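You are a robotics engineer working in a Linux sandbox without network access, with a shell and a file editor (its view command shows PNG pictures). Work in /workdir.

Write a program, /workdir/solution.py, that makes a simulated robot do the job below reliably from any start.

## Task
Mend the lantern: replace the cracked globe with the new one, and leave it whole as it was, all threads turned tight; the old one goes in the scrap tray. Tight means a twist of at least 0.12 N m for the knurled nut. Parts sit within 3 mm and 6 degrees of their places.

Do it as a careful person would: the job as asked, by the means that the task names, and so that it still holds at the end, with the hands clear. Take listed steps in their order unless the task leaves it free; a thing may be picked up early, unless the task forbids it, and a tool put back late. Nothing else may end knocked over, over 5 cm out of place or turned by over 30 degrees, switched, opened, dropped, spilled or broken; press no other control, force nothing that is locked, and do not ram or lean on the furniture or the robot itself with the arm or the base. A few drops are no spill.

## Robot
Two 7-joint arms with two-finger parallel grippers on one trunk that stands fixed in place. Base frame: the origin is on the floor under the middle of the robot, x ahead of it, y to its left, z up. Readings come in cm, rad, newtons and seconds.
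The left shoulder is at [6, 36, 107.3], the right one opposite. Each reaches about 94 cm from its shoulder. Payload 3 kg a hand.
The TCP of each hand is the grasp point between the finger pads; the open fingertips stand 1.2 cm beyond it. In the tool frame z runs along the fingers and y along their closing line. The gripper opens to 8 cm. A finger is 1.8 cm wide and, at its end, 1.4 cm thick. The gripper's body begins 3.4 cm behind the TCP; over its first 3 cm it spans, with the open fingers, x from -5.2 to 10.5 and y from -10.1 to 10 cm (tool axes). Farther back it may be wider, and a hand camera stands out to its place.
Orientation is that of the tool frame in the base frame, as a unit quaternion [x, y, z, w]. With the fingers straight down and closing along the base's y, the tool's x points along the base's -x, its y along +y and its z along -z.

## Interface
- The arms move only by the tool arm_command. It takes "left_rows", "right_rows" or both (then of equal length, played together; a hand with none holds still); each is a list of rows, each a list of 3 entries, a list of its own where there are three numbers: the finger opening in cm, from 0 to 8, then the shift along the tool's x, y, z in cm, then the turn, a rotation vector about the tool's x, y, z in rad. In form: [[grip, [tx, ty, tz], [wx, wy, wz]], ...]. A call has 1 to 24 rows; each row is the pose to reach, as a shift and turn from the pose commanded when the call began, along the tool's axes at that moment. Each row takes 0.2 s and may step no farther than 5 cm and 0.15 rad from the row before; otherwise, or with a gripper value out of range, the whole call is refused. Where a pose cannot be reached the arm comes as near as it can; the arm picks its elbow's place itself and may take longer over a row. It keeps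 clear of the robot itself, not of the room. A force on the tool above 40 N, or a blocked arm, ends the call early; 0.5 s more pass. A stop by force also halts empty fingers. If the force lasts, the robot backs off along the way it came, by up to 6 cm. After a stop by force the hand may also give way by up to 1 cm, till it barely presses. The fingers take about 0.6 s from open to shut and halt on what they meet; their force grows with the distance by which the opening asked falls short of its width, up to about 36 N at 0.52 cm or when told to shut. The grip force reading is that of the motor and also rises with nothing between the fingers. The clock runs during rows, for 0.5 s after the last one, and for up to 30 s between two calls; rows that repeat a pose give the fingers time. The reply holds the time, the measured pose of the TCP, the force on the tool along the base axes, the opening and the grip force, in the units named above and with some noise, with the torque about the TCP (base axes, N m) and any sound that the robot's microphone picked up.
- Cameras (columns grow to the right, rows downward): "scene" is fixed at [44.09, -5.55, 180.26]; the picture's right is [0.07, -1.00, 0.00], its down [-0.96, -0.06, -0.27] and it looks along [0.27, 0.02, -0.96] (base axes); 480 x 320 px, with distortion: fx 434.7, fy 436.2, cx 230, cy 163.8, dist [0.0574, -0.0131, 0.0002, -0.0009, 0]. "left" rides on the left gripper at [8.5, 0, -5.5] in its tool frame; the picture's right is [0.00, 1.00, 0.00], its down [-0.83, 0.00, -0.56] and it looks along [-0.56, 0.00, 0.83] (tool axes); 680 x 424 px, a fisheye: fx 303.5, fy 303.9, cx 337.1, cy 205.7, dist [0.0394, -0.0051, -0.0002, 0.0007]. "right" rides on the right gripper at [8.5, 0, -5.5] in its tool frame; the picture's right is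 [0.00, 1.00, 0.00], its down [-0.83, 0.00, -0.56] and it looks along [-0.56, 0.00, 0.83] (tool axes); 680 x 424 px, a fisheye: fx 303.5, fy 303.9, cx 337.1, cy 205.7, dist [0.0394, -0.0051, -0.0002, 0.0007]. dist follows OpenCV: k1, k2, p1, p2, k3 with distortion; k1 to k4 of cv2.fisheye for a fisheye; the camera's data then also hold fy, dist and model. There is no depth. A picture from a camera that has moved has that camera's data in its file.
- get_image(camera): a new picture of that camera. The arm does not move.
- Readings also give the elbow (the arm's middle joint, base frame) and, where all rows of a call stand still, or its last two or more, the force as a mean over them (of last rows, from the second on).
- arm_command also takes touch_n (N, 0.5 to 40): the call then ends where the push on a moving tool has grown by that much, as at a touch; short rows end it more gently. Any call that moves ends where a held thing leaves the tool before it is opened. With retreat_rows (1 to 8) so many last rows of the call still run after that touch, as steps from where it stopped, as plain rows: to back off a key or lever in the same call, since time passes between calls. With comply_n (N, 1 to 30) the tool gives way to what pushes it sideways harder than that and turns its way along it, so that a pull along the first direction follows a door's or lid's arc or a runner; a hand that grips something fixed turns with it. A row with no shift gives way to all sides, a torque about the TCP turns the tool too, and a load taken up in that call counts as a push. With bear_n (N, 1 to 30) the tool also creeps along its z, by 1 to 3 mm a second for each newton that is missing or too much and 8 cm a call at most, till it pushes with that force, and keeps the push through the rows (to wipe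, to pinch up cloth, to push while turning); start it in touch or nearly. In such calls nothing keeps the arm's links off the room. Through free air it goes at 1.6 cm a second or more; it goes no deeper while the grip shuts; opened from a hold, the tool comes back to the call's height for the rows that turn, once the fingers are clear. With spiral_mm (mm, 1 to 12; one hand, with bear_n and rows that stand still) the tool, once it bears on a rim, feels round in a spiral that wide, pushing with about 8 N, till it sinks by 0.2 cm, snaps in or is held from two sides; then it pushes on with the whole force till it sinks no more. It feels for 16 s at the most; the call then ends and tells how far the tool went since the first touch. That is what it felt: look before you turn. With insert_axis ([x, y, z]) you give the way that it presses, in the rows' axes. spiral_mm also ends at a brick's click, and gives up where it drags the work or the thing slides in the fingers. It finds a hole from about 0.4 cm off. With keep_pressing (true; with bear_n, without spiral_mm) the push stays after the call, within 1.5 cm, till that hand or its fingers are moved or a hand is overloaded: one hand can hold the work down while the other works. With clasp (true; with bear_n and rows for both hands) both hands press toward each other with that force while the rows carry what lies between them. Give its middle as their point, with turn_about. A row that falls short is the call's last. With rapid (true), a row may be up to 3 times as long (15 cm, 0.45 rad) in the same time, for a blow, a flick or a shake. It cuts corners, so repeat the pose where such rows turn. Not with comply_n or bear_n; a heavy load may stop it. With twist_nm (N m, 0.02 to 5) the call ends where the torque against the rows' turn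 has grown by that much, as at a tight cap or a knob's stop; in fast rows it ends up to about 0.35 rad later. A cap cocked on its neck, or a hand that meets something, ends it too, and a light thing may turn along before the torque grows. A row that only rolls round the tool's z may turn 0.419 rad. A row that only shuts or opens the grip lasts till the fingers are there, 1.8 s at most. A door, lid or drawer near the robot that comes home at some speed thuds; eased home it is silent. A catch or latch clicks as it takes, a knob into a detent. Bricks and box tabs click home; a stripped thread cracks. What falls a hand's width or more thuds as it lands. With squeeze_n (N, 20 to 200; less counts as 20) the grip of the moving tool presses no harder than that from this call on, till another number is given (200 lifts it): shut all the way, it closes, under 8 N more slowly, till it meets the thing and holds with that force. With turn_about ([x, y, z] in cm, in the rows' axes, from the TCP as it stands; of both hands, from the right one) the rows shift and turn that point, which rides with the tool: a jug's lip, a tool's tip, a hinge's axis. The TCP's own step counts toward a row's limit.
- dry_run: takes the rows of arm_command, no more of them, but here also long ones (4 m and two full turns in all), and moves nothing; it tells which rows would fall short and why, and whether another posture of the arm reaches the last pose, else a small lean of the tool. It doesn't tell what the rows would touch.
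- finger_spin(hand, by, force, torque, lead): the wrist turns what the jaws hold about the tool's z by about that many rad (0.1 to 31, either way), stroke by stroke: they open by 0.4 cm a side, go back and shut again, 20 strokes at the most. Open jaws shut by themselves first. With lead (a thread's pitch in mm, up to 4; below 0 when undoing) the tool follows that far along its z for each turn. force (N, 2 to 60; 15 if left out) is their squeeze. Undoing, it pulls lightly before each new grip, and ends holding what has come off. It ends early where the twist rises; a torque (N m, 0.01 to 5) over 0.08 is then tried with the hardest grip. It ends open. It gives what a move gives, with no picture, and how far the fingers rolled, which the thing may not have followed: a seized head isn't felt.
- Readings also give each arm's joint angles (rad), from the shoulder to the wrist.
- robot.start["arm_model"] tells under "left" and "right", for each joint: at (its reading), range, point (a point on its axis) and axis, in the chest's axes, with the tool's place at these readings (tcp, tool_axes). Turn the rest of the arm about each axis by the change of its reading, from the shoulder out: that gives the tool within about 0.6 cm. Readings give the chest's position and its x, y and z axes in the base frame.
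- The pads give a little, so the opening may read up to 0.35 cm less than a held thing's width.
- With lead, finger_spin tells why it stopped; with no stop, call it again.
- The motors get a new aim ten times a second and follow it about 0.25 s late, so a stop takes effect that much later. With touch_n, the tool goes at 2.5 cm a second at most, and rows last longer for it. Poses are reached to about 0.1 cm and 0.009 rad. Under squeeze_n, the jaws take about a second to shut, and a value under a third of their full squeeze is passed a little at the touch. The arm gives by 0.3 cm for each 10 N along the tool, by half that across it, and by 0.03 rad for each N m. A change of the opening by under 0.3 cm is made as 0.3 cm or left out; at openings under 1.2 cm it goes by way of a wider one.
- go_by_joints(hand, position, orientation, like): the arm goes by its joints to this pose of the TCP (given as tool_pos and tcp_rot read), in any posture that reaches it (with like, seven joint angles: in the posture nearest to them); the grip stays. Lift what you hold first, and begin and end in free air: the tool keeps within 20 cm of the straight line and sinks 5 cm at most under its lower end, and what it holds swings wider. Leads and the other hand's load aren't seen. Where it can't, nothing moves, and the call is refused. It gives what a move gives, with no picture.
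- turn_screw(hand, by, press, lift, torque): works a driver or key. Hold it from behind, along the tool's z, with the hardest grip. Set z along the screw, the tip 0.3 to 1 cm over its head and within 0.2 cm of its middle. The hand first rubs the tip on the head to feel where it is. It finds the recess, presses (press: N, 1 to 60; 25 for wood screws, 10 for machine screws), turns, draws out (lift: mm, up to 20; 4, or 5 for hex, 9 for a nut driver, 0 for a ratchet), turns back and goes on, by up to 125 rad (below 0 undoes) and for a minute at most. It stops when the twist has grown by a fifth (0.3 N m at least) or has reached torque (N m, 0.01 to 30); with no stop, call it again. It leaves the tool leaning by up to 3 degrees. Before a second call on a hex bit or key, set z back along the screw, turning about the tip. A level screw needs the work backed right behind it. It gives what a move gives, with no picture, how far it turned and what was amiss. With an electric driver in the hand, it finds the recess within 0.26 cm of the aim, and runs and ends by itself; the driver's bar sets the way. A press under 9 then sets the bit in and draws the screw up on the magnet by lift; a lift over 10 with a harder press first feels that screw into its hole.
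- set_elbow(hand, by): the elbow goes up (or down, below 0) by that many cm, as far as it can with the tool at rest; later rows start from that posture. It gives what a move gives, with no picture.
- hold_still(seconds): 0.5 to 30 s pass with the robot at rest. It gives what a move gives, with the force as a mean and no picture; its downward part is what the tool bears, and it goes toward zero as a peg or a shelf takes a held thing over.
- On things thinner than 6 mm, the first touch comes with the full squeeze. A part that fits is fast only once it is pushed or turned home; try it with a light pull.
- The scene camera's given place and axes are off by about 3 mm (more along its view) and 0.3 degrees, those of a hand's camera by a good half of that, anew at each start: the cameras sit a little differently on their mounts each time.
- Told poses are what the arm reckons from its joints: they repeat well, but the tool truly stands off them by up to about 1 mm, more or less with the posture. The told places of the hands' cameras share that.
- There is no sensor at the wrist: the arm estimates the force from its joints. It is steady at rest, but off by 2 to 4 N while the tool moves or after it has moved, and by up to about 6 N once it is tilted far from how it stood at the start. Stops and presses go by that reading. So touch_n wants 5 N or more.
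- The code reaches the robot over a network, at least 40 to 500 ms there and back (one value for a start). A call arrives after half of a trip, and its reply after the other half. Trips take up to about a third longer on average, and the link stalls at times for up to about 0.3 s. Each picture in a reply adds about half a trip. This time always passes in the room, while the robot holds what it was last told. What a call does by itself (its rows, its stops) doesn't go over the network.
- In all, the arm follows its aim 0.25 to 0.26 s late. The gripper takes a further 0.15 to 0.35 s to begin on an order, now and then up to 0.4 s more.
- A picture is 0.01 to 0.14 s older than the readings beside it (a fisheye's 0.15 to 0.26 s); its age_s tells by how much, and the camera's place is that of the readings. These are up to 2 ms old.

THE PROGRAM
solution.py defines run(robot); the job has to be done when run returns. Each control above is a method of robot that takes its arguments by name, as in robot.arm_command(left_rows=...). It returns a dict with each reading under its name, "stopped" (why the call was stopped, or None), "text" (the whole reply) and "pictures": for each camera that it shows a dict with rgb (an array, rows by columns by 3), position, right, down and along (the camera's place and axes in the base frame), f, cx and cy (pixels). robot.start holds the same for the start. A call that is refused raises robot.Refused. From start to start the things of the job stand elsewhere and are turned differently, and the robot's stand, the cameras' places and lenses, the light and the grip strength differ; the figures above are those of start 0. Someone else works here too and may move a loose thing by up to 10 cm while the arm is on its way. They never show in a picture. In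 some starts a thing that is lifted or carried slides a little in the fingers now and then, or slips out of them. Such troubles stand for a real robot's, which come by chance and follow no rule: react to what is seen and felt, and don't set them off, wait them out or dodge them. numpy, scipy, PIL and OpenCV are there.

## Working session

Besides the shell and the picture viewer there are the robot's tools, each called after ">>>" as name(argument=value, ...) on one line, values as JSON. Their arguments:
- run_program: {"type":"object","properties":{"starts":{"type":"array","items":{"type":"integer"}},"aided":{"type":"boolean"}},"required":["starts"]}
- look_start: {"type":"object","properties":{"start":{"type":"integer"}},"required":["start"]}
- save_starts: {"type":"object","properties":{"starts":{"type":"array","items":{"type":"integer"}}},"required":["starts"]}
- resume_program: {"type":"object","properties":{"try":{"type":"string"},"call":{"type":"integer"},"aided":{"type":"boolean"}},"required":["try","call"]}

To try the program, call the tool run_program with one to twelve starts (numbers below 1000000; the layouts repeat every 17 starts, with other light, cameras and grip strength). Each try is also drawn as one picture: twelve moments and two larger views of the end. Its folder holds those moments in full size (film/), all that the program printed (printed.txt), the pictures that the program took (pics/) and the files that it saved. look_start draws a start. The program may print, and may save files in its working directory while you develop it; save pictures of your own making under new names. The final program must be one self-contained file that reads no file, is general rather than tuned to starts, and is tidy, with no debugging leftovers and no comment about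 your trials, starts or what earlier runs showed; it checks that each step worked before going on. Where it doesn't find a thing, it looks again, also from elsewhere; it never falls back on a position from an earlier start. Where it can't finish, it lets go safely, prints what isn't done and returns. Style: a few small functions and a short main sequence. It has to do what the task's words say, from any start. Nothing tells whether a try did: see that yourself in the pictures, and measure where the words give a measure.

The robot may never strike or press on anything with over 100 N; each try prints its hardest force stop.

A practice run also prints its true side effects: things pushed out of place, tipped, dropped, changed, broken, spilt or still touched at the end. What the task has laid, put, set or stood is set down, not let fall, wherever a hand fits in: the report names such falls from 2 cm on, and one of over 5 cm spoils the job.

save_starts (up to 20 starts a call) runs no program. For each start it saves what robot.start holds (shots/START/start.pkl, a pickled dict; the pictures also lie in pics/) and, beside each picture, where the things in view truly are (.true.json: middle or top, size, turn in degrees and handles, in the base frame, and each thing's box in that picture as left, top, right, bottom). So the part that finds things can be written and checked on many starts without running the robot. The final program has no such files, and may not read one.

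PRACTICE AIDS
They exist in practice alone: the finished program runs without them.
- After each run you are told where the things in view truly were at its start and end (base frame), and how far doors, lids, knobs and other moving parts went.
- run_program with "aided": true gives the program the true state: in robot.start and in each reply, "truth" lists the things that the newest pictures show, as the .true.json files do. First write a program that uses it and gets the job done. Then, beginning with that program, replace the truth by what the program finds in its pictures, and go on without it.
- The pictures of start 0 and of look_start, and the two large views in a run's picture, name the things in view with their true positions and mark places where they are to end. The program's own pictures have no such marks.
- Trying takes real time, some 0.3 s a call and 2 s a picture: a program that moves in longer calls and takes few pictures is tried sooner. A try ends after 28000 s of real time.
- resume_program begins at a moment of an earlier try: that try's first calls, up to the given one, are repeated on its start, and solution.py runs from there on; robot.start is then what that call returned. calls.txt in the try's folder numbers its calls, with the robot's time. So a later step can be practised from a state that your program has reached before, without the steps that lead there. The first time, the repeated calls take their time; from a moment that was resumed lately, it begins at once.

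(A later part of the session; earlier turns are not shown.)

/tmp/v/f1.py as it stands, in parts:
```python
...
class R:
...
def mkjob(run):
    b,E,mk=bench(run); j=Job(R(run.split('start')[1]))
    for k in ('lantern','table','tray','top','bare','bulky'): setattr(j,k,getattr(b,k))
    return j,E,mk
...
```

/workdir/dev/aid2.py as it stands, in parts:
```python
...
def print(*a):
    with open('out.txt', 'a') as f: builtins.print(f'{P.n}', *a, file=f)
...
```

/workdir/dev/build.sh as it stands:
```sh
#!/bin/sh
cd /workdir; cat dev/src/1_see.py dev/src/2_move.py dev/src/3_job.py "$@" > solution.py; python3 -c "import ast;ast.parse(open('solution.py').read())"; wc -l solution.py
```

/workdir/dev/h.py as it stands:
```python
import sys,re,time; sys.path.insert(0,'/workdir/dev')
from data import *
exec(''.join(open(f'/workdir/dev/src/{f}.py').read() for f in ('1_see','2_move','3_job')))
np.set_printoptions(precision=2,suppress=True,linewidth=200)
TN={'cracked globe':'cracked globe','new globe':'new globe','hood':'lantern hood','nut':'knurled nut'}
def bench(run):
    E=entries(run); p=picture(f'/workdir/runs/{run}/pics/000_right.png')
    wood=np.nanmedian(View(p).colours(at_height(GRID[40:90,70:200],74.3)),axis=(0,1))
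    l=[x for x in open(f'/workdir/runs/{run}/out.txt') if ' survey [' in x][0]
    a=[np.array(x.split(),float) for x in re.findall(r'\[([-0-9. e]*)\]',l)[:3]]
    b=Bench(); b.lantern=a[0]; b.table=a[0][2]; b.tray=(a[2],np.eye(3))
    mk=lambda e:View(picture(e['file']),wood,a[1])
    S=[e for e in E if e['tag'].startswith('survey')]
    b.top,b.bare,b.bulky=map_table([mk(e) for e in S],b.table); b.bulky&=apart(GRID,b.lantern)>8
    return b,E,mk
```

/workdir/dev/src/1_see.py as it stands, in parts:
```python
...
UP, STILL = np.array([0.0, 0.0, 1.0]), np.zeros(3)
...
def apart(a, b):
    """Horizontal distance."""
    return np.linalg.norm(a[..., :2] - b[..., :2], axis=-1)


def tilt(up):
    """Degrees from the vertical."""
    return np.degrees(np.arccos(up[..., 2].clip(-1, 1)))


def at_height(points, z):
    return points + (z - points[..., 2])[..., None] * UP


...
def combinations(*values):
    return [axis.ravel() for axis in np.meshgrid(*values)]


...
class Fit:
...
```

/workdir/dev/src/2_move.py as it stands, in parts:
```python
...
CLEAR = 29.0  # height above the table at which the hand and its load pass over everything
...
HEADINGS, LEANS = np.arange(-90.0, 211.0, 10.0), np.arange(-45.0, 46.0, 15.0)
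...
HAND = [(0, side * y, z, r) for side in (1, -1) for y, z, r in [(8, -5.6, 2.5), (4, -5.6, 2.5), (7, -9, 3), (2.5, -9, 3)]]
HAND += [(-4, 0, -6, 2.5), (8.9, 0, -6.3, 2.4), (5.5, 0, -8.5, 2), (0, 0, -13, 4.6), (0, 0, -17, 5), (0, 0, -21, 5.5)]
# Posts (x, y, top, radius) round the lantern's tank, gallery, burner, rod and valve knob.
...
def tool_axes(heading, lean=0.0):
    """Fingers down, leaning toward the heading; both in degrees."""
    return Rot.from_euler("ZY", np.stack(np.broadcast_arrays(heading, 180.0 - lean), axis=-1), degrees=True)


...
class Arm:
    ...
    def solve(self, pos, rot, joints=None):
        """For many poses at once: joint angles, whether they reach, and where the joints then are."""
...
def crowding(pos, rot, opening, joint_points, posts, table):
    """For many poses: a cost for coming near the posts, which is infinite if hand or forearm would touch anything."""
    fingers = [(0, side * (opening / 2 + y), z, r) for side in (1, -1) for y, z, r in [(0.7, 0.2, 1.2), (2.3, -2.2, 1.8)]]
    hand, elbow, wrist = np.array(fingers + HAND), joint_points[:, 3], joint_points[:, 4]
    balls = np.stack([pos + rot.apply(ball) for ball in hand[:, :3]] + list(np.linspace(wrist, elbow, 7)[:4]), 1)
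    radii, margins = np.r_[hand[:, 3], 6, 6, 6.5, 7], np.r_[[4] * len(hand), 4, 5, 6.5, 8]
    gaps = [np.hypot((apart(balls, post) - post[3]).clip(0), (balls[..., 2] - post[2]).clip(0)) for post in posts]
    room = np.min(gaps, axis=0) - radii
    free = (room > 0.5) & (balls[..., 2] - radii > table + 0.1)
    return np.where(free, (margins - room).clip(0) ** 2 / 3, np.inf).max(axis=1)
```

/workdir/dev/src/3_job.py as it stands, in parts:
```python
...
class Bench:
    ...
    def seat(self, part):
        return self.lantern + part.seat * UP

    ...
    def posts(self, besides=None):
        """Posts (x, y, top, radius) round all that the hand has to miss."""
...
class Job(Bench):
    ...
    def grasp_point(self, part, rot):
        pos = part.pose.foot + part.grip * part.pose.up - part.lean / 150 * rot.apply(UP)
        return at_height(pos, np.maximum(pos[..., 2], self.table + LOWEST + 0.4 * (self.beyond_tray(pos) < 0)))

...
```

```bash
cd /workdir/runs; grep -vE 'free False|track (nut|hood)|choose side' 029_start41/out.txt | cut -c1-200; tail -12 029_start50/out.txt | cut -c1-200
```

```text
15 survey [72.97 -8.94 73.84] [-0.12  0.03  0.03] [72.5  27.   73.84] L [73.0, -9.0, 84.2] -90.0 0 N [73.0, -9.0, 94.7] 0.0 0
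19 lantern [72.89 -9.   73.84] err [-0.11  0.  ]
19 guesses new globe 2 [([77.7, 5.1, 73.8], 0.46), ([96.2, -8.1, 76.7], 0.19), ([91.9, 6.3, 76.6], 0.18)]
19 choose close_views [71.17  7.46 89.72] (-20, 30)
22 choose close_views [72.39  9.56 89.72] (-40, 30)
26 choose close_views [73.64 -6.21 98.38] (70, 30)
31 resting new globe [77.75  5.06 77.59] -> [77.92  4.89 77.66] tilt 0.0 sup 0.49 err [ 0.12 -0.11 -0.04] true tilt 0 [0. 0. 1.]
33 choose grasp [77.82  5.07 80.42] (-60, 45)
37 by joints take/grasp/travel/relax [ 55.99  36.01 105.84] [ 0.72 -0.17 -0.7   2.26 -0.13  1.01  0.8 ] [ 0.23 -0.13 -0.23  2.25 -0.03  1.02  0.72]
40 elbow off take/grasp 18 [ 0.17  0.56  0.13  1.85  1.31  0.47 -1.92]
41 track new globe [77.96  4.84 77.67] tilt 0.0 sup 0.53 err [ 0.16 -0.16 -0.03] true tilt 0
43 track new globe [77.95  4.9  77.7 ] tilt 0.0 sup 0.50 err [ 0.15 -0.1   0.  ] true tilt 0
45 track new globe [78.01  4.93 77.72] tilt 0.0 sup 0.42 err [ 0.21 -0.07  0.02] true tilt 0
50 in_hand take new globe [ 77.89   5.29 100.21] tilt 0.4 sup 0.54 err [0.09 0.19 0.11] true tilt 0 [4.58 0.06 4.44]
50 choose put [84.5   9.96 80.24] (10, 45)
53 in_hand put new globe [84.34  9.87 82.1 ] tilt 0.4 sup 0.65 err [-0.16 -0.03  0.2 ] true tilt 0 [ 4.58 -0.05  4.35]
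57 let_go [125] new globe
58 track new globe [84.94 10.16 77.6 ] tilt 0.0 sup 0.38 err [ 0.44  0.16 -0.1 ] true tilt 0
60 FAR [84.39 10.   73.84]
64 by joints locate/overviews/travel/relax [ 55.99 -35.99 105.84] [-1.06 -0.24  1.02  2.24  0.24  1.03 -0.88] [ 0.   -0.13 -0.    2.25  0.    1.02 -0.7 ]
69 lantern [72.91 -9.13 73.84] err [-0.09 -0.13]
69 guesses new globe 2 [([84.6, 10.0, 73.8], 0.45), ([96.2, -8.3, 76.7], 0.19)]
69 choose close_views [77.56 10.03 89.69] (0, 30)
72 choose close_views [78.5   6.53 89.69] (30, 30)
76 choose close_views [75.26 13.42 87.46] (-20, 45)
80 resting new globe [84.56 10.03 77.56] -> [84.67 10.07 77.64] tilt 0.0 sup 0.46 err [ 0.17  0.07 -0.06] true tilt 0 [0. 0. 1.]
80 STEP locate True
80 choose grasp [72.91 -9.13 95.09] (0, 0)
90 pressed -0.8 L [73.0, -9.0, 84.2] -90.0 0 N [73.0, -9.0, 94.7] 31.0 0
176 free True -5.11 rel 0.40 [-0.04  0.    0.48] L [73.1, -9.0, 84.2] -89.0 0 N [73.1, -9.0, 95.8] 22.0 0
179 in_hand take nut [ 73.14  -8.99 102.42] tilt 1.8 sup 0.78 err [-0.06  0.01 -0.08] true tilt 0 [0.01 0.05 1.41]
179 choose put [ 72.02 -32.04  75.49] (10, 0)
180 STOP park/put/travel/swing/move stopped in row 10 (right hand): the held thing left the tool; the commanded pose is now the measured one
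180 SOUND park/put/travel/swing/move ['heard: thud']
180 park: the nut slipped out of the fingers
182 let_go [344] nut
187 lantern [73.02 -9.06 73.84] err [-0.08 -0.06]
187 guesses nut 2 [([66.7, -13.8, 74.6], 0.57), ([66.7, -13.8, 74.6], 0.57)]
187 choose close_views [ 61.1  -12.48  83.89] (-10, 30)
189 elbow off park/locate/close_views 11 [ 0.02  0.5   0.35  2.13 -1.47  0.39  1.83]
190 choose close_views [ 66.02 -18.35  83.89] (90, 30)
194 choose close_views [61.48 -7.93 82.3 ] (-50, 45)
200 by joints park/locate/close_views/travel/relax [ 55.99 -35.99 105.84] [-0.83 -0.18  0.81  2.24  0.14  1.03 -0.81] [ 0.   -0.13 -0.    2.25  0.    1.02 -0.7 ]
204 resting nut [ 66.02 -13.35  75.23] -> [ 66.11 -13.21  75.21] tilt 90.0 sup 0.54 err [-0.09 -0.01 -0.09] true tilt 90 [0.37 0.93 0.  ]
204 STEP park True
204 choose grasp [73.02 -9.06 93.14] (0, 0)
217 in_hand take hood [ 72.94  -8.92 101.25] tilt 0.1 sup 0.63 err [-0.16  0.08 -0.05] true tilt 0 [0.07 0.03 3.62]
217 choose put [ 68.07 -28.02  77.33] (10, 0)
220 in_hand put hood [ 67.98 -28.08  80.22] tilt 0.8 sup 0.74 err [-0.12  0.12 -0.08] true tilt 1 [0.02 0.04 3.63]
224 let_go [446] hood
225 STEP park True
225 choose grasp [72.82 -8.99 89.25] (-20, 45)
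229 track cracked globe [73.24 -9.09 86.5 ] tilt 0.0 sup 0.49 err [ 0.14 -0.09 -0.1 ] true tilt 0
231 track cracked globe [73.06 -8.99 86.48] tilt 0.0 sup 0.50 err [-0.04  0.01 -0.12] true tilt 0
233 track cracked globe [72.72 -8.8  86.5 ] tilt 0.0 sup 0.54 err [-0.38  0.2  -0.1 ] true tilt 0
238 in_hand take cracked globe [ 72.94  -8.93 100.27] tilt 0.8 sup 0.65 err [-0.16  0.17 -0.03] true tilt 0 [ 4.11 -0.02  4.79]
238 scrap: there is no free way for the right hand
238 choose put [63.53  4.11 80.17] (-10, 45)
241 in_hand put cracked globe [64.12  4.04 81.87] tilt 0.3 sup 0.62 err [-0.18  0.14 -0.03] true tilt 2 [4.23 0.01 4.95]
245 let_go [490] cracked globe
246 track cracked globe [64.16  3.89 77.6 ] tilt 0.0 sup 0.65 err [ 0.06 -0.01 -0.1 ] true tilt 0
248 choose grasp [63.96  3.82 80.36] (20, 45)
252 by joints scrap/take/grasp/travel/relax [ 55.99  36.01 105.84] [ 2.15  0.21 -2.19  2.24  0.21  1.03  0.54] [ 0.23 -0.13 -0.23  2.25 -0.03  1.02  0.72]
255 elbow off scrap/take/grasp 10 [ 1.33  0.42 -0.64  2.17 -1.07  0.52  2.06]
256 track cracked globe [64.39  4.06 77.62] tilt 0.0 sup 0.54 err [ 0.29  0.16 -0.08] true tilt 0
258 track cracked globe [64.14  3.94 77.66] tilt 0.0 sup 0.46 err [ 0.04  0.04 -0.04] true tilt 0
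260 track cracked globe [63.77  3.86 77.68] tilt 0.0 sup 0.45 err [-0.33 -0.04 -0.02] true tilt 0
265 in_hand take cracked globe [ 63.81   3.98 100.58] tilt 0.3 sup 0.69 err [-0.19 -0.02  0.28] true tilt 0 [3.96 0.04 4.53]
265 choose put [72.54 26.6  80.28] (90, 45)
269 in_hand put cracked globe [72.56 27.09 82.46] tilt 1.0 sup 0.58 err [ 0.06 -0.21  0.26] true tilt 1 [4.12 0.01 4.62]
273 let_go [551] cracked globe
274 track cracked globe [72.51 27.29 78.02] tilt 0.0 sup 0.53 err [ 0.01  0.09 -0.08] true tilt 0
274 STEP scrap True
277 install: there is no free way for the right hand
278 choose grasp [84.47 10.   80.41] (20, 45)
282 by joints install/fetch/take/grasp/travel/relax [ 55.99  36.01 105.84] [ 0.51 -0.15 -0.49  2.25 -0.09  1.02  0.77] [ 0.23 -0.13 -0.23  2.25 -0.03  1.02  0.72]
285 elbow off install/fetch/take/grasp 12 [ 0.62  0.69 -0.22  1.67 -1.1   0.47  1.77]
286 track new globe [84.94 10.22 77.66] tilt 0.0 sup 0.41 err [ 0.44  0.22 -0.04] true tilt 0
288 track new globe [84.94 10.15 77.69] tilt 0.0 sup 0.50 err [ 0.44  0.15 -0.01] true tilt 0
290 track new globe [84.81 10.17 77.7 ] tilt 0.0 sup 0.46 err [ 0.31  0.17 -0.  ] true tilt 0
295 in_hand take new globe [ 84.59  10.17 100.22] tilt 0.7 sup 0.55 err [0.09 0.17 0.02] true tilt 0 [4.58 0.03 4.39]
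295 choose put [64.13  8.04 80.23] (30, 45)
298 in_hand put new globe [64.01  7.9  82.15] tilt 0.7 sup 0.55 err [0.11 0.1  0.05] true tilt 0 [4.62 0.05 4.41]
302 let_go [616] new globe
303 track new globe [64.44  8.23 77.6 ] tilt 0.0 sup 0.49 err [ 0.44  0.23 -0.1 ] true tilt 0
305 choose grasp [64.22  8.23 80.36] (0, 45)
309 by joints install/fetch/take/grasp/travel/relax [ 55.99 -35.99 105.84] [ 1.08 -0.25 -1.03  2.25 -0.25  1.03 -0.52] [ 0.   -0.13 -0.    2.25  0.    1.02 -0.7 ]
312 elbow off install/fetch/take/grasp 22 [ 0.38  0.48  0.45  2.01 -1.6   0.69  2.07]
313 track new globe [64.33  7.94 77.6 ] tilt 0.0 sup 0.56 err [ 0.33 -0.06 -0.1 ] true tilt 0
315 track new globe [64.27  8.02 77.62] tilt 0.0 sup 0.70 err [ 0.27  0.02 -0.08] true tilt 0
317 track new globe [64.19  8.06 77.63] tilt 0.0 sup 0.50 err [ 0.19  0.06 -0.07] true tilt 0
322 in_hand take new globe [ 64.06   7.96 100.28] tilt 0.6 sup 0.56 err [-0.04  0.06 -0.02] true tilt 0 [4.51 0.07 4.53]
326 in_hand side_views new globe [ 68.68 -17.46 100.26] tilt 1.3 sup 0.62 err [-0.12  0.14 -0.04] true tilt 0 [ 4.57 -0.03  4.44]
326 lantern [73.07 -9.11 73.83] err [-0.03 -0.11]
326 choose insert [73.17 -9.12 89.1 ] (-20, 45)
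328 in_hand insert new globe [ 73.12  -9.09 100.27] tilt 0.8 sup 0.65 err [-0.08  0.11 -0.03] true tilt 0 [ 4.57 -0.02  4.41]
330 in_hand insert new globe [73.17 -9.09 99.02] tilt 0.7 sup 0.63 err [-0.13  0.11  0.02] true tilt 0 [ 4.53 -0.05  4.39]
332 in_hand insert new globe [73.14 -9.1  93.04] tilt 1.1 sup 0.53 err [-0.06  0.1   0.04] true tilt 0 [ 4.49 -0.03  4.38]
334 in_hand insert new globe [73.1  -9.03 88.48] tilt 0.5 sup 0.54 err [-0.1   0.17  0.08] true tilt 0 [4.5  0.06 4.37]
337 STOP install/insert stopped in row 6 (right hand): it sank and bears again, or is held from two sides; the commanded pose is now the measured one
337 SPIRAL [73.18 -9.19 89.88] [73.13, -9.07, 89.24]
337 inserted new globe [0.   0.12 0.23]
339 let_go [680] new globe
344 lantern [73.08 -8.97 73.84] err [-0.02  0.03]
344 sits new globe True [ 0.05 -0.14  0.26] [73.13 -9.11 86.74] tilt 0.0 sup 0.45 err [-0.07 -0.01  0.14] true tilt 0
344 STEP install True
344 choose grasp [ 68.06 -28.01  77.54] (0, 0)
356 in_hand take hood [ 67.97 -28.   101.34] tilt 0.3 sup 0.68 err [-0.03  0.1  -0.06] true tilt 0 [0.05 0.02 3.53]
360 in_hand side_views hood [ 73.13 -18.04 101.32] tilt 0.5 sup 0.61 err [-0.07  0.06  0.02] true tilt 0 [ 0.04 -0.09  3.57]
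360 lantern [73.06 -9.09 73.84] err [-0.04 -0.09]
360 choose insert [73.1  -8.99 93.01] (0, 0)
362 in_hand insert hood [ 73.01  -8.98 101.25] tilt 0.2 sup 0.63 err [-0.09  0.02  0.05] true tilt 0 [0.11 0.04 3.6 ]
364 in_hand insert hood [73.07 -9.16 97.21] tilt 0.2 sup 0.63 err [-0.13  0.04  0.01] true tilt 0 [ 0.03 -0.04  3.66]
367 inserted hood [0.04 0.02 0.05]
369 let_go [729] hood
374 lantern [73.25 -9.11 73.84] err [ 0.15 -0.11]
374 sits hood True [-0.02  0.01 -0.06] [73.22 -9.09 91.38] tilt 0.3 sup 0.83 err [ 0.02  0.01 -0.22] true tilt 0
374 STEP install True
374 install: there is no free way for the right hand
375 install: there is no free way for the left hand
376 install: there is no free way for the right hand
377 install: there is no free way for the left hand
378 install: there is no free way for the right hand
379 install: there is no free way for the left hand
380 install: there is no free way for the right hand
381 install: there is no free way for the left hand
381 STEP install False
381 END 745.1 cpu 55 {'new globe': ([73.2, -9.1, 86.6], 79.0, 0), 'lantern hood': ([73.2, -9.1, 91.6], 120.0, 0), 'knurled nut': ([66.2, -13.2, 75.3], -25.0, 90), 'cracked glob': ([72.5, 27.2, 78.1], 
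    self.travel(at_height(tool_point(rot, spot), self.table + CLEAR), rot)
    ~~~~~~~~~~~^^^^^^^^^^^^^^^^^^^^^^^^^^^^^^^^^^^^^^^^^^^^^^^^^^^^^^^^^^^
  File "solution.py", line 1005, in wrapped
    r = old(self, *a, **k); f(self, r, *a); return r
  File "solution.py", line 589, in travel
    self.go(over, rot)
    ~~~~~~~^^^^^^^^^^^
  File "solution.py", line 561, in go
    raise Mishap(stopped or "the arm fell short")
<run_path>.Mishap: the arm fell short

64 END 137.4 cpu 15 {'new globe': ([66.7, 20.4, 100.9], -89.0, 54), 'lantern hood': ([78.0, -19.0, 91.6], -90.0, 0), 'knurled nut': ([78.0, -19.0, 94.7], -90.0, 0), 'cracked glob': ([78.0, -19.0, 86.6
```

```bash
cd /workdir/runs; awk '$1<=130 || ($1>=230 && $1<=330)' 029_start40/out.txt | grep -vE 'free False|track (nut|hood)|choose side' | cut -c1-170
```

```text
15 survey [ 78.06 -14.02  73.86] [0.12 0.09 0.09] [78.   22.   73.86] L [78.0, -14.0, 84.2] -90.0 0 N [78.0, -14.0, 94.7] 0.0 0
19 lantern [ 77.97 -14.12  73.86] err [-0.03 -0.12]
19 guesses new globe 2 [([69.6, 2.5, 73.9], 0.42), ([103.9, -21.4, 76.7], 0.2)]
19 choose close_views [62.58  2.48 89.75] (0, 30)
22 choose close_views [68.95 -1.09 91.15] (80, 15)
26 choose close_views [69.58  2.48 91.63] (180, 0)
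30 resting new globe [69.58  2.48 77.63] -> [69.47  2.52 77.73] tilt 0.0 sup 0.45 err [-0.03  0.02  0.03] true tilt 0 [0. 0. 1.]
33 choose grasp [69.27  2.45 80.49] (20, 45)
37 by joints take/grasp/travel/relax [ 55.99  35.97 105.86] [-2.12  0.23  2.16  2.24 -0.23  1.04  0.87] [ 0.23 -0.13 -0.23  2.25 -0.03  1.02  0.72]
40 elbow off take/grasp 16 [ 0.71  0.46 -0.02  1.98 -1.26  0.69  2.07]
41 track new globe [69.73  2.8  77.74] tilt 0.0 sup 0.60 err [0.23 0.3  0.04] true tilt 0
43 track new globe [69.64  2.76 77.75] tilt 0.0 sup 0.70 err [0.14 0.26 0.05] true tilt 0
45 track new globe [69.52  2.71 77.76] tilt 0.0 sup 0.57 err [0.02 0.21 0.06] true tilt 0
50 in_hand take new globe [ 69.38   2.89 100.13] tilt 0.4 sup 0.63 err [-0.12  0.19  0.03] true tilt 0 [4.62 0.24 4.68]
50 choose put [89.39  4.66 80.46] (-10, 45)
53 in_hand put new globe [89.32  4.97 82.09] tilt 0.4 sup 0.70 err [-0.08  0.17  0.09] true tilt 1 [4.63 0.29 4.59]
57 let_go [144] new globe
58 track new globe [90.07  4.78 77.63] tilt 0.0 sup 0.44 err [ 0.57  0.08 -0.07] true tilt 0
60 FAR [89.47  4.88 73.86]
64 by joints locate/overviews/travel/relax [ 55.99 -36.03 105.86] [-1.15 -0.29  1.09  2.24  0.29  1.06 -0.92] [ 0.   -0.13 -0.    2.25 -0.    1.02 -0.7 ]
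69 lantern [ 78.   -14.11  73.86] err [-0.   -0.11]
69 guesses new globe 2 [([89.8, 4.7, 73.8], 0.51), ([104.2, -21.3, 76.7], 0.2)]
69 choose close_views [82.79  4.73 89.72] (0, 30)
72 choose close_views [83.73  1.23 89.72] (30, 30)
76 choose close_views [80.49  8.12 87.5 ] (-20, 45)
80 resting new globe [89.79  4.73 77.6 ] -> [89.65  4.73 77.65] tilt 0.0 sup 0.51 err [ 0.15  0.03 -0.05] true tilt 0 [0. 0. 1.]
80 STEP locate True
80 choose grasp [ 78.   -14.11  95.11] (0, 0)
90 pressed -0.8 L [78.0, -14.0, 84.2] -90.0 0 N [78.0, -14.0, 94.7] 31.0 0
231 choose grasp [ 67.81 -24.01  80.35] (0, 45)
234 track cracked globe [ 67.94 -23.53  77.57] tilt 0.0 sup 0.59 err [-0.16  0.27 -0.13] true tilt 0
236 track cracked globe [ 68.06 -23.55  77.56] tilt 0.0 sup 0.52 err [-0.04  0.25 -0.14] true tilt 0
238 track cracked globe [ 67.74 -23.52  77.57] tilt 0.0 sup 0.55 err [-0.36  0.28 -0.13] true tilt 0
243 in_hand take cracked globe [ 67.98 -23.34 100.23] tilt 1.0 sup 0.68 err [-0.12  0.26 -0.07] true tilt 1 [4.19 0.19 4.81]
243 choose put [77.71 21.62 80.68] (30, 45)
247 by joints scrap/put/travel/relax [ 55.99  35.97 105.86] [-0.93 -0.21  0.9   2.25  0.18  1.03  0.56] [ 0.23 -0.13 -0.23  2.25 -0.03  1.02  0.72]
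252 in_hand put cracked globe [77.92 21.98 82.55] tilt 0.8 sup 0.65 err [-0.28  0.08  0.15] true tilt 1 [4.19 0.24 4.86]
256 let_go [576] cracked globe
257 track cracked globe [78.34 22.21 78.04] tilt 0.0 sup 0.60 err [ 0.14  0.31 -0.06] true tilt 0
257 STEP scrap True
259 install: there is no free way for the right hand
260 choose grasp [89.44  4.73 80.41] (0, 45)
263 track new globe [89.98  4.86 77.66] tilt 0.0 sup 0.47 err [ 0.48  0.16 -0.04] true tilt 0
265 track new globe [89.94  4.88 77.68] tilt 0.0 sup 0.65 err [ 0.44  0.18 -0.02] true tilt 0
267 track new globe [89.78  4.9  77.69] tilt 0.0 sup 0.54 err [ 0.28  0.2  -0.01] true tilt 0
272 in_hand take new globe [ 89.58   5.11 100.26] tilt 0.5 sup 0.62 err [ 0.08  0.21 -0.04] true tilt 1 [4.52 0.18 4.42]
272 choose put [ 68.04 -24.19  80.19] (-10, 45)
275 in_hand put new globe [ 67.79 -24.    82.17] tilt 0.4 sup 0.72 err [-0.11  0.2   0.07] true tilt 1 [4.63 0.21 4.3 ]
279 let_go [633] new globe
280 track new globe [ 68.47 -24.12  77.63] tilt 0.0 sup 0.55 err [ 0.47  0.08 -0.07] true tilt 0
282 choose grasp [ 68.36 -24.3   80.39] (60, 45)
286 by joints install/fetch/take/grasp/travel/relax [ 55.99 -36.03 105.86] [-2.56  0.15  2.57  2.25 -0.09  1.02 -0.61] [ 0.   -0.13 -0.    2.25 -0.    1.02 -0.7 ]
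290 track new globe [ 68.16 -24.09  77.63] tilt 0.0 sup 0.37 err [ 0.16  0.11 -0.07] true tilt 0
292 track new globe [ 68.12 -24.06  77.62] tilt 0.0 sup 0.62 err [ 0.12  0.14 -0.08] true tilt 0
294 track new globe [ 68.   -24.17  77.64] tilt 0.0 sup 0.53 err [-0.    0.03 -0.06] true tilt 0
299 in_hand take new globe [ 67.9  -24.24 100.15] tilt 0.6 sup 0.64 err [-0.1  -0.04 -0.05] true tilt 0 [4.53 0.03 4.56]
300 elbow off install/insert/side_views 15 [ 1.32  0.77 -0.98  1.78  0.65  0.23  0.13]
302 elbow off install/insert/side_views 12 [ 1.25  0.59 -1.03  2.08  0.65  0.07  0.03]
303 in_hand side_views new globe [ 73.61 -22.51 100.18] tilt 0.5 sup 0.65 err [-0.19 -0.01 -0.02] true tilt 0 [4.58 0.04 4.53]
303 lantern [ 78.01 -14.02  73.86] err [-0.09 -0.02]
303 choose insert [ 78.03 -14.07  89.2 ] (-20, 45)
312 by joints install/insert/travel/relax [ 55.99 -36.03 105.86] [ 2.22  0.21 -2.25  2.25  0.18  1.04 -0.83] [ 0.   -0.13 -0.    2.25 -0.    1.02 -0.7 ]
315 in_hand insert new globe [ 78.09 -14.07 100.12] tilt 0.7 sup 0.62 err [-0.11  0.03 -0.08] true tilt 0 [ 4.6  -0.04  4.55]
317 in_hand insert new globe [ 78.05 -14.02  99.03] tilt 0.6 sup 0.63 err [-0.15  0.08 -0.07] true tilt 1 [4.59 0.01 4.54]
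319 in_hand insert new globe [ 78.05 -13.96  93.04] tilt 0.3 sup 0.53 err [-0.15  0.14 -0.06] true tilt 0 [4.55 0.02 4.56]
321 in_hand insert new globe [ 77.93 -14.05  88.5 ] tilt 0.3 sup 0.58 err [-0.17  0.05  0.  ] true tilt 0 [4.58 0.   4.54]
323 inserted new globe [0.07 0.07 0.11]
325 let_go [725] new globe
330 lantern [ 78.06 -13.98  73.86] err [-0.04  0.02]
330 sits new globe True [ 0.11 -0.01  0.28] [ 78.16 -13.98  86.79] tilt 0.3 sup 0.43 err [-0.04  0.02  0.19] true tilt 0
330 STEP install True
330 choose grasp [ 76.02 -51.98  77.57] (0, 0)
```

```bash
cd /workdir/runs; head -30 029_start50/out.txt | cut -c1-200; cat > /tmp/v/f5.py <<'E'
exec(open('/tmp/v/f1.py').read().split("if __name__")[0])
def why(j,part,lim=-1.0):
    up=part.pose.up; turned = np.degrees(np.arctan2(up[1], up[0])) % 10 * (tilt(up) > 20)
    heading,lean=combinations(HEADINGS+turned,LEANS); rot=tool_axes(heading,lean); pos=j.grasp_point(part,rot); posts=j.posts(part)
    joints=None; ok=np.ones(len(pos),bool); R=[]
    for at in (pos, pos - part.standoff * rot.apply(UP), at_height(pos, np.maximum(pos[:, 2], j.table + CLEAR))):
        joints, reached, points = j.arm.solve(at, rot, joints); ok&=reached
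        fingers = [(0, side * (part.opening / 2 + y), z, r) for side in (1, -1) for y, z, r in [(0.7, 0.2, 1.2), (2.3, -2.2, 1.8)]]
        hand, elbow, wrist = np.array(fingers + HAND), points[:, 3], points[:, 4]
        balls = np.stack([at + rot.apply(ball) for ball in hand[:, :3]] + list(np.linspace(wrist, elbow, 7)[:4]), 1)
        radii= np.r_[hand[:, 3], 6, 6, 6.5, 7]
        gaps = np.array([np.hypot((apart(balls, post) - post[3]).clip(0), (balls[..., 2] - post[2]).clip(0)) for post in posts])-radii
        R.append((gaps,balls,joints))
    for k in range(len(pos)):
        g=np.array([r[0][:,k] for r in R]); a,po,ba=np.unravel_index(g.argmin(),g.shape); lo=(R[0][1][k,:,2]-radii)
        if g.min()>lim: print('  %d %d'%(heading[k],lean[k]),ok[k],'room %.1f'%g.min(),'stage',a,'ball',ba,'post',posts[po].round(1),'low %.1f (%d)'%(lo.min()-j.table,lo.argmin()),R[0][2][k].round(1))
if __name__=='__main__':
    j,E,mk=mkjob('029_start41')
    for p in (j.hood,j.new): p.pose=Fit(j.seat(p),UP)
    up=np.array([.37,.93,0]); j.nut.pose=Fit(np.array([66.11,-13.21,75.21])-1.05*up,up)
    why(j,j.nut,0)
E
cd /tmp/v; python3 f5.py
```

```text
15 survey [ 78.07 -18.94  73.8 ] [ 0.08 -0.05  0.03] [78.  17.5 73.8] L [78.0, -19.0, 84.2] -90.0 0 N [78.0, -19.0, 94.7] 0.0 0
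19 lantern [ 78.13 -19.01  73.8 ] err [ 0.13 -0.01]
19 guesses new globe 2 [([79.0, -4.7, 73.8], 0.51), ([92.8, -24.8, 76.6], 0.22)]
19 choose close_views [72.14 -3.44 89.66] (-10, 30)
22 choose close_views [74.53  0.7  89.66] (-50, 30)
26 choose close_views [76.7  -7.43 91.06] (50, 15)
30 resting new globe [79.03 -4.66 77.54] -> [79.06 -4.77 77.65] tilt 0.0 sup 0.48 err [ 0.16  0.03 -0.05] true tilt 0 [0. 0. 1.]
32 choose grasp [79.02 -4.56 80.42] (-80, 45)
37 by joints take/grasp/travel/relax [ 55.99  36.01 105.8 ] [ 0.53 -0.15 -0.51  2.25 -0.09  1.02  0.77] [ 0.23 -0.13 -0.23  2.25 -0.03  1.02  0.72]
41 elbow off take/grasp 18 [ 0.23  0.79  0.11  1.45  0.98  0.76 -1.79]
42 track new globe [79.   -4.61 77.64] tilt 0.0 sup 0.47 err [ 0.1   0.19 -0.06] true tilt 0
44 track new globe [79.01 -4.67 77.64] tilt 0.0 sup 0.66 err [ 0.11  0.13 -0.06] true tilt 0
46 track new globe [79.02 -4.53 77.65] tilt 0.0 sup 0.56 err [ 0.12  0.27 -0.05] true tilt 0
51 in_hand take new globe [79.12 -4.29 98.59] tilt 0.9 sup 0.68 err [ 0.12  0.41 -0.11] true tilt 0 [5.65 0.14 5.67]
51 choose put [82.84  1.33 80.26] (170, -15)
64 CRASH Traceback (most recent call last):
  File "solution.py", line 1038, in run
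    try: _run(P)
         ~~~~^^^
  File "solution.py", line 1047, in _run
    job.change_to(job.left); job.take(job.new); job.put(job.new, far[None], np.zeros(1)); job.change_to(job.right)
                                                ~~~~~~~^^^^^^^^^^^^^^^^^^^^^^^^^^^^^^^^^
  File "solution.py", line 774, in put
    self.travel(at_height(tool_point(rot, spot), self.table + CLEAR), rot)
    ~~~~~~~~~~~^^^^^^^^^^^^^^^^^^^^^^^^^^^^^^^^^^^^^^^^^^^^^^^^^^^^^^^^^^^
  File "solution.py", line 1005, in wrapped
    r = old(self, *a, **k); f(self, r, *a); return r
  File "solution.py", line 589, in travel
    self.go(over, rot)
    ~~~~~~~^^^^^^^^^^^
  18 45 False room 0.3 stage 0 ball 0 post [68.4 -8.9 82.3  1.5] low -2.6 (13) [ 0.4  0.9  0.   2.1  0.1 -0.5 -0.1]
  28 45 False room 0.8 stage 0 ball 0 post [68.4 -8.9 82.3  1.5] low -2.6 (13) [-0.   0.9  0.4  2.1  0.1 -0.5 -0.5]
  38 45 False room 1.0 stage 0 ball 2 post [73.  -8.9 78.   5.4] low -2.6 (13) [-0.3  1.1  0.7  2.1  0.2 -0.5 -1. ]
  48 45 True room 0.5 stage 0 ball 2 post [73.  -8.9 78.   5.4] low -2.6 (13) [-0.5  1.2  0.9  2.1  0.3 -0.4 -1.4]
```

View /workdir/runs/029_start50/film.png

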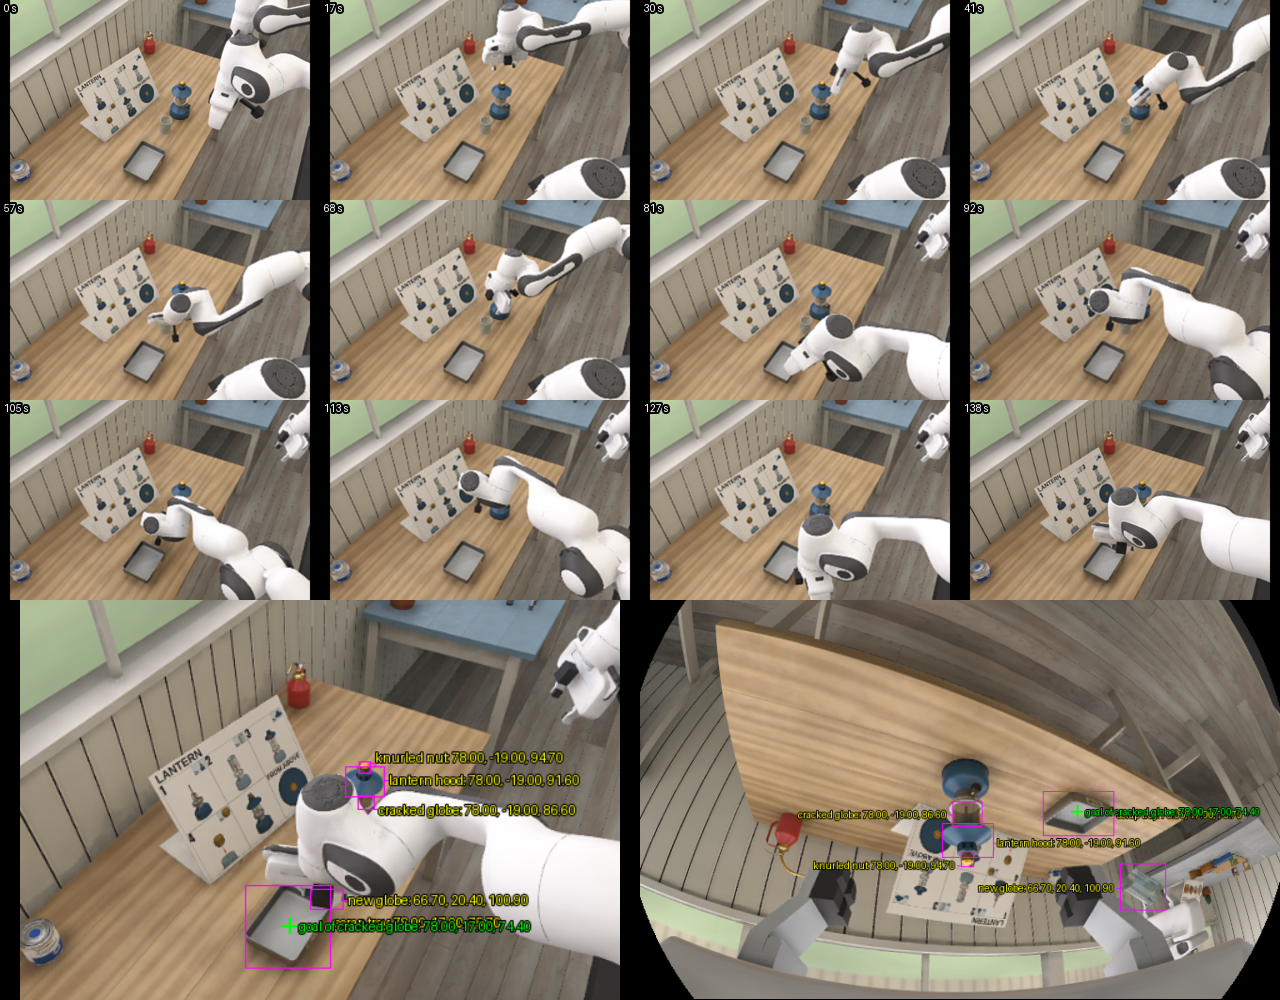

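```bash
cat > /tmp/v/f6.py <<'E'
exec(open('/tmp/v/f5.py').read().split("if __name__")[0])
j,E,mk=mkjob('029_start41')
for p in (j.hood,j.new): p.pose=Fit(j.seat(p),UP)
def best(p):
    part=j.nut; part.pose=Fit(p,UP)
    heading,lean=combinations(HEADINGS,LEANS); rot=tool_axes(heading,lean); pos=j.grasp_point(part,rot); posts=j.posts(part)
    joints=None; ok=np.ones(len(pos),bool); G=[]
    for at in (pos, pos - part.standoff * rot.apply(UP), at_height(pos, np.maximum(pos[:, 2], j.table + CLEAR))):
        joints, reached, points = j.arm.solve(at, rot, joints); ok&=reached
        fingers = [(0, side * (part.opening / 2 + y), z, r) for side in (1, -1) for y, z, r in [(0.7, 0.2, 1.2), (2.3, -2.2, 1.8)]]
        hand, elbow, wrist = np.array(fingers + HAND), points[:, 3], points[:, 4]
        balls = np.stack([at + rot.apply(ball) for ball in hand[:, :3]] + list(np.linspace(wrist, elbow, 7)[:4]), 1)
        radii= np.r_[hand[:, 3], 6, 6, 6.5, 7]; ok&=(balls[...,2]-radii).min(1)>j.table+0.1
        G.append(np.min([np.hypot((apart(balls, post) - post[3]).clip(0), (balls[..., 2] - post[2]).clip(0)) for post in posts],axis=0)-radii)
    G=np.min(G,axis=0); r=np.where(ok,G.min(1),-9); k=r.argmax()
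    return '%4.1f(%4d,%3d b%2d)'%(r[k],heading[k],lean[k],G[k].argmin())
for a in range(0,360,45):
    print('%3d'%a,*[best(j.lantern+r*np.array([np.cos(np.radians(a)),np.sin(np.radians(a)),0])) for r in (6.5,7.5,8.5,10,12)],flush=True)
E
cd /tmp/v; python3 f6.py
```

```text
Traceback (most recent call last):
  File "/tmp/v/f6.py", line 1, in <module>
    exec(open('/tmp/v/f5.py').read().split("if __name__")[0])
    ~~~~^^^^^^^^^^^^^^^^^^^^^^^^^^^^^^^^^^^^^^^^^^^^^^^^^^^^^
  File "<string>", line 1
    exec(open('/tmp/v/f1.py').read().split("
                                           ^
SyntaxError: unterminated string literal (detected at line 1)
```

```bash
cd /tmp/v; sed -i '1s#f5.py#f1.py#' f6.py; python3 f6.py
```

```text
  0 -2.1( -70,-30 b 8) -2.2( -80,-45 b 8) -2.5( -90,-45 b 8) -2.5( -90,-45 b 8) -3.0(  40, 30 b 6)
 45 -1.8( 120,-45 b 1) -2.5( 130,-45 b 4) -2.5( 130,-45 b 4) -2.5( 140,-45 b 4) -2.5( 150,-45 b 4)
 90 -1.3( -50, 30 b12) -0.4( -60, 30 b12)  0.6( -60, 30 b12)  2.1( -60, 30 b12)  3.8( -60, 30 b13)
135 -1.4( -20, 30 b12) -0.4( -20, 30 b12)  0.6( -20, 30 b12)  2.1( -20, 30 b12)  4.1( -20, 30 b12)
180 -1.8( 110,-45 b 3) -1.2( 140,-45 b13) -0.2( 140,-45 b13)  1.3( 140,-45 b 2)  3.1( 150,-45 b13)
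225 -1.3(  80, 30 b12) -0.4(  70, 30 b12)  0.6(  70, 30 b12)  2.1(  20, 30 b12)  4.1(  70, 30 b12)
270 -1.3(  50, 30 b12) -0.4(  60, 30 b12)  0.6(  60, 30 b12)  2.1(  60, 30 b12)  4.1(  70, 30 b12)
315 -1.3( 100, 30 b12) -0.4( 110, 30 b12)  0.6( 110, 30 b12)  2.1( 110, 30 b12)  3.8( 100, 30 b 0)
```

```bash
cd /workdir/dev; sed -i 's/HAND += \[(-4, 0, -6, 2.5)/HAND += [(-3, 0, -6, 2.5)/; s/free = (room > 0.5)/free = (room > 0.3)/' src/2_move.py; grep -n "HAND +=\|free = " src/2_move.py; python3 - <<'E'
import cv2,json
L=[json.loads(l) for l in open('/workdir/runs/027_start34/log.jsonl')]
import glob,os
P=sorted((p for p in glob.glob('/workdir/runs/027_start34/pics/*.png') if not os.path.basename(p).startswith('000')),key=lambda p:int(os.path.basename(p).split('_')[0]))
sel=[p for p,e in zip(P,L) if e['tag'].endswith('overviews')][:1]+[p for p,e in zip(P,L) if e['tag'].endswith('side_views')][-2:-1]
im=[cv2.rotate(cv2.imread(p),cv2.ROTATE_180) for p in sel]
cv2.imwrite('/tmp/v/leaf.png',cv2.resize(cv2.vconcat(im),None,fx=1.5,fy=1.5,interpolation=cv2.INTER_CUBIC))
E
```

```text
10:HAND += [(-3, 0, -6, 2.5), (8.9, 0, -6.3, 2.4), (5.5, 0, -8.5, 2), (0, 0, -13, 4.6), (0, 0, -17, 5), (0, 0, -21, 5.5)]
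140:    free = (room > 0.3) & (balls[..., 2] - radii > table + 0.1)
```

View /tmp/v/leaf.png

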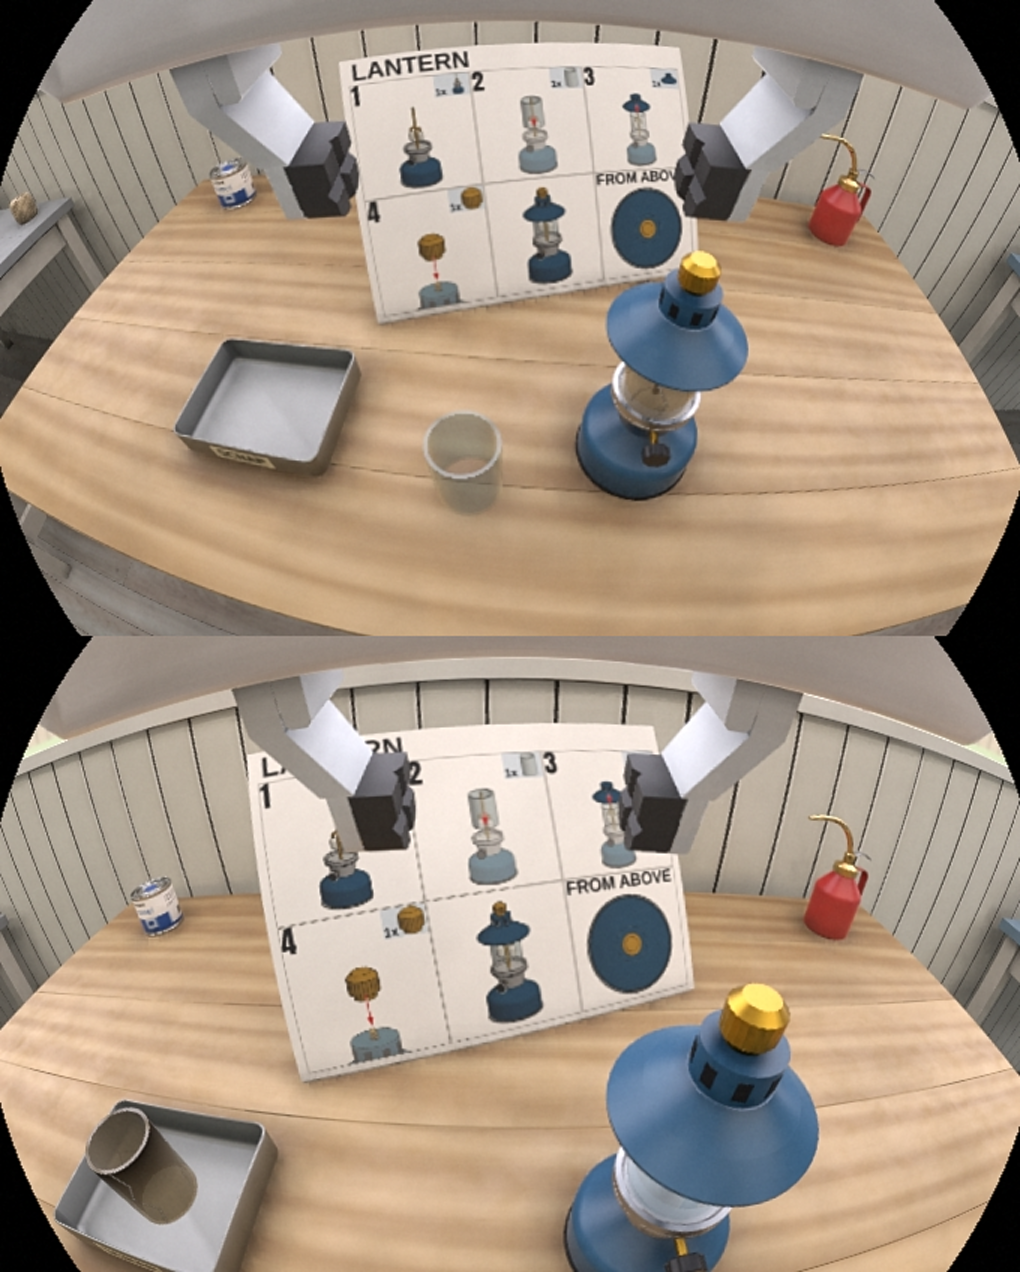

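```bash
cd /workdir; dev/build.sh; python3 -m pyflakes solution.py 2>&1 | head; awk 'length>120 {print NR": "$0}' solution.py
```

```text
955 solution.py
python3.13: No module named pyflakes
81:         pixels = [self.lens["f"] * x * scale + self.lens["cx"] - 0.5, self.lens["fy"] * y * scale + self.lens["cy"] - 0.5]
181:                     found.append(np.column_stack([normals, np.cross(points - pivot, normals), -normals @ view.axes.T, *edge]))
216:     return [(second[p], GRID[p] + level * UP, [views[k] for k in np.argsort(scores[:, p[0], p[1]])[-2:]]) for p in peaks]
254: HAND = [(0, side * y, z, r) for side in (1, -1) for y, z, r in [(8, -5.6, 2.5), (4, -5.6, 2.5), (7, -9, 3), (2.5, -9, 3)]]
257: LANTERN = [(0, 0, 4.2, 5.4), (0, 0, 5.3, 4.3), (0, 0, 9.6, 3.6), (0, 0, 14.5, 2), (0, 0, 20.5, 0.4), (-4.6, 0, 8.5, 1.5)]
307:             stopped = self.play([(shift * k / count, turn * k / count) for k in range(1, min(count, 24) + 1)], **options)
340:         return abs(self.joints[0]) > 1.7 or np.linalg.norm(self.solve(self.pos[None], self.rot)[2][0, 3] - self.elbow) > 16
346:         goal = dict(position=pos.tolist(), orientation=rot.as_quat().tolist(), like=self.solve(pos[None], rot)[0][0].tolist())
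371:             step = (slopes @ np.linalg.solve(slopes.transpose(0, 2, 1) @ slopes + 0.003 * np.eye(6), miss[..., None]))[..., 0]
379:     fingers = [(0, side * (opening / 2 + y), z, r) for side in (1, -1) for y, z, r in [(0.7, 0.2, 1.2), (2.3, -2.2, 1.8)]]
454:         posts = [np.r_[point + TRAY[2] * UP, 0.4] for point in rim] + [np.r_[point + 24 * UP, 0.5] for point in cells[tall][::4]]
457:                 posts.append(np.r_[part.middle() + part.height / 2 * UP, part.radius + tilt(part.pose.up).clip(0, 90) / 90])
494:         allowed = np.where(self.beyond_tray(GRID) < 4, part is not self.new, ~self.bulky) & self.top & (GRID[..., 0] < 105)
505:             return fit(views, part.shapes, middle - part.height / 2 * UP, UP, freedom([0.3, 0.3, 1], [0.05, 0.05, 0]), others)
510:             return max(fits, key=lambda pose: pose.support * self.right_way_round(part, views, pose) - 0.02 * pose.up[0])
660:         fits = [fit(views, part.shapes, foot - slide * UP, up, freedom([0.3] * 3, [0.04] * 3)) for slide in (0, 0.7, 1.4)]
671:         arm, whole = self.arm, [("blue", raised(HOOD, self.hood.seat)), ("brass", raised(NUT, self.nut.seat)), ("blue", TANK)]
676:             guesses = [guess for z in shoulder[2] - np.arange(26, 41, 1.5) for guess in candidates(views + more, whole, z, count=1)]
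771:         cost = cost[spot] + np.abs(heading - 10) / 30 + tilt(up) / 2 + (tilt(up) > 25) * (25 + 10 * unit(up * (1, 1, 0))[:, 0])
795:         best = self.choose(self.seat(part) - rot.apply(self.hold.foot), rot, cost, part.standoff, part.opening, self.posts(part))
865:         pose = fit(views, part.shapes, self.seat(part), UP, freedom([0.3, 0.3, 0.5], [0.03, 0.03, 0]), self.solids(part))
```

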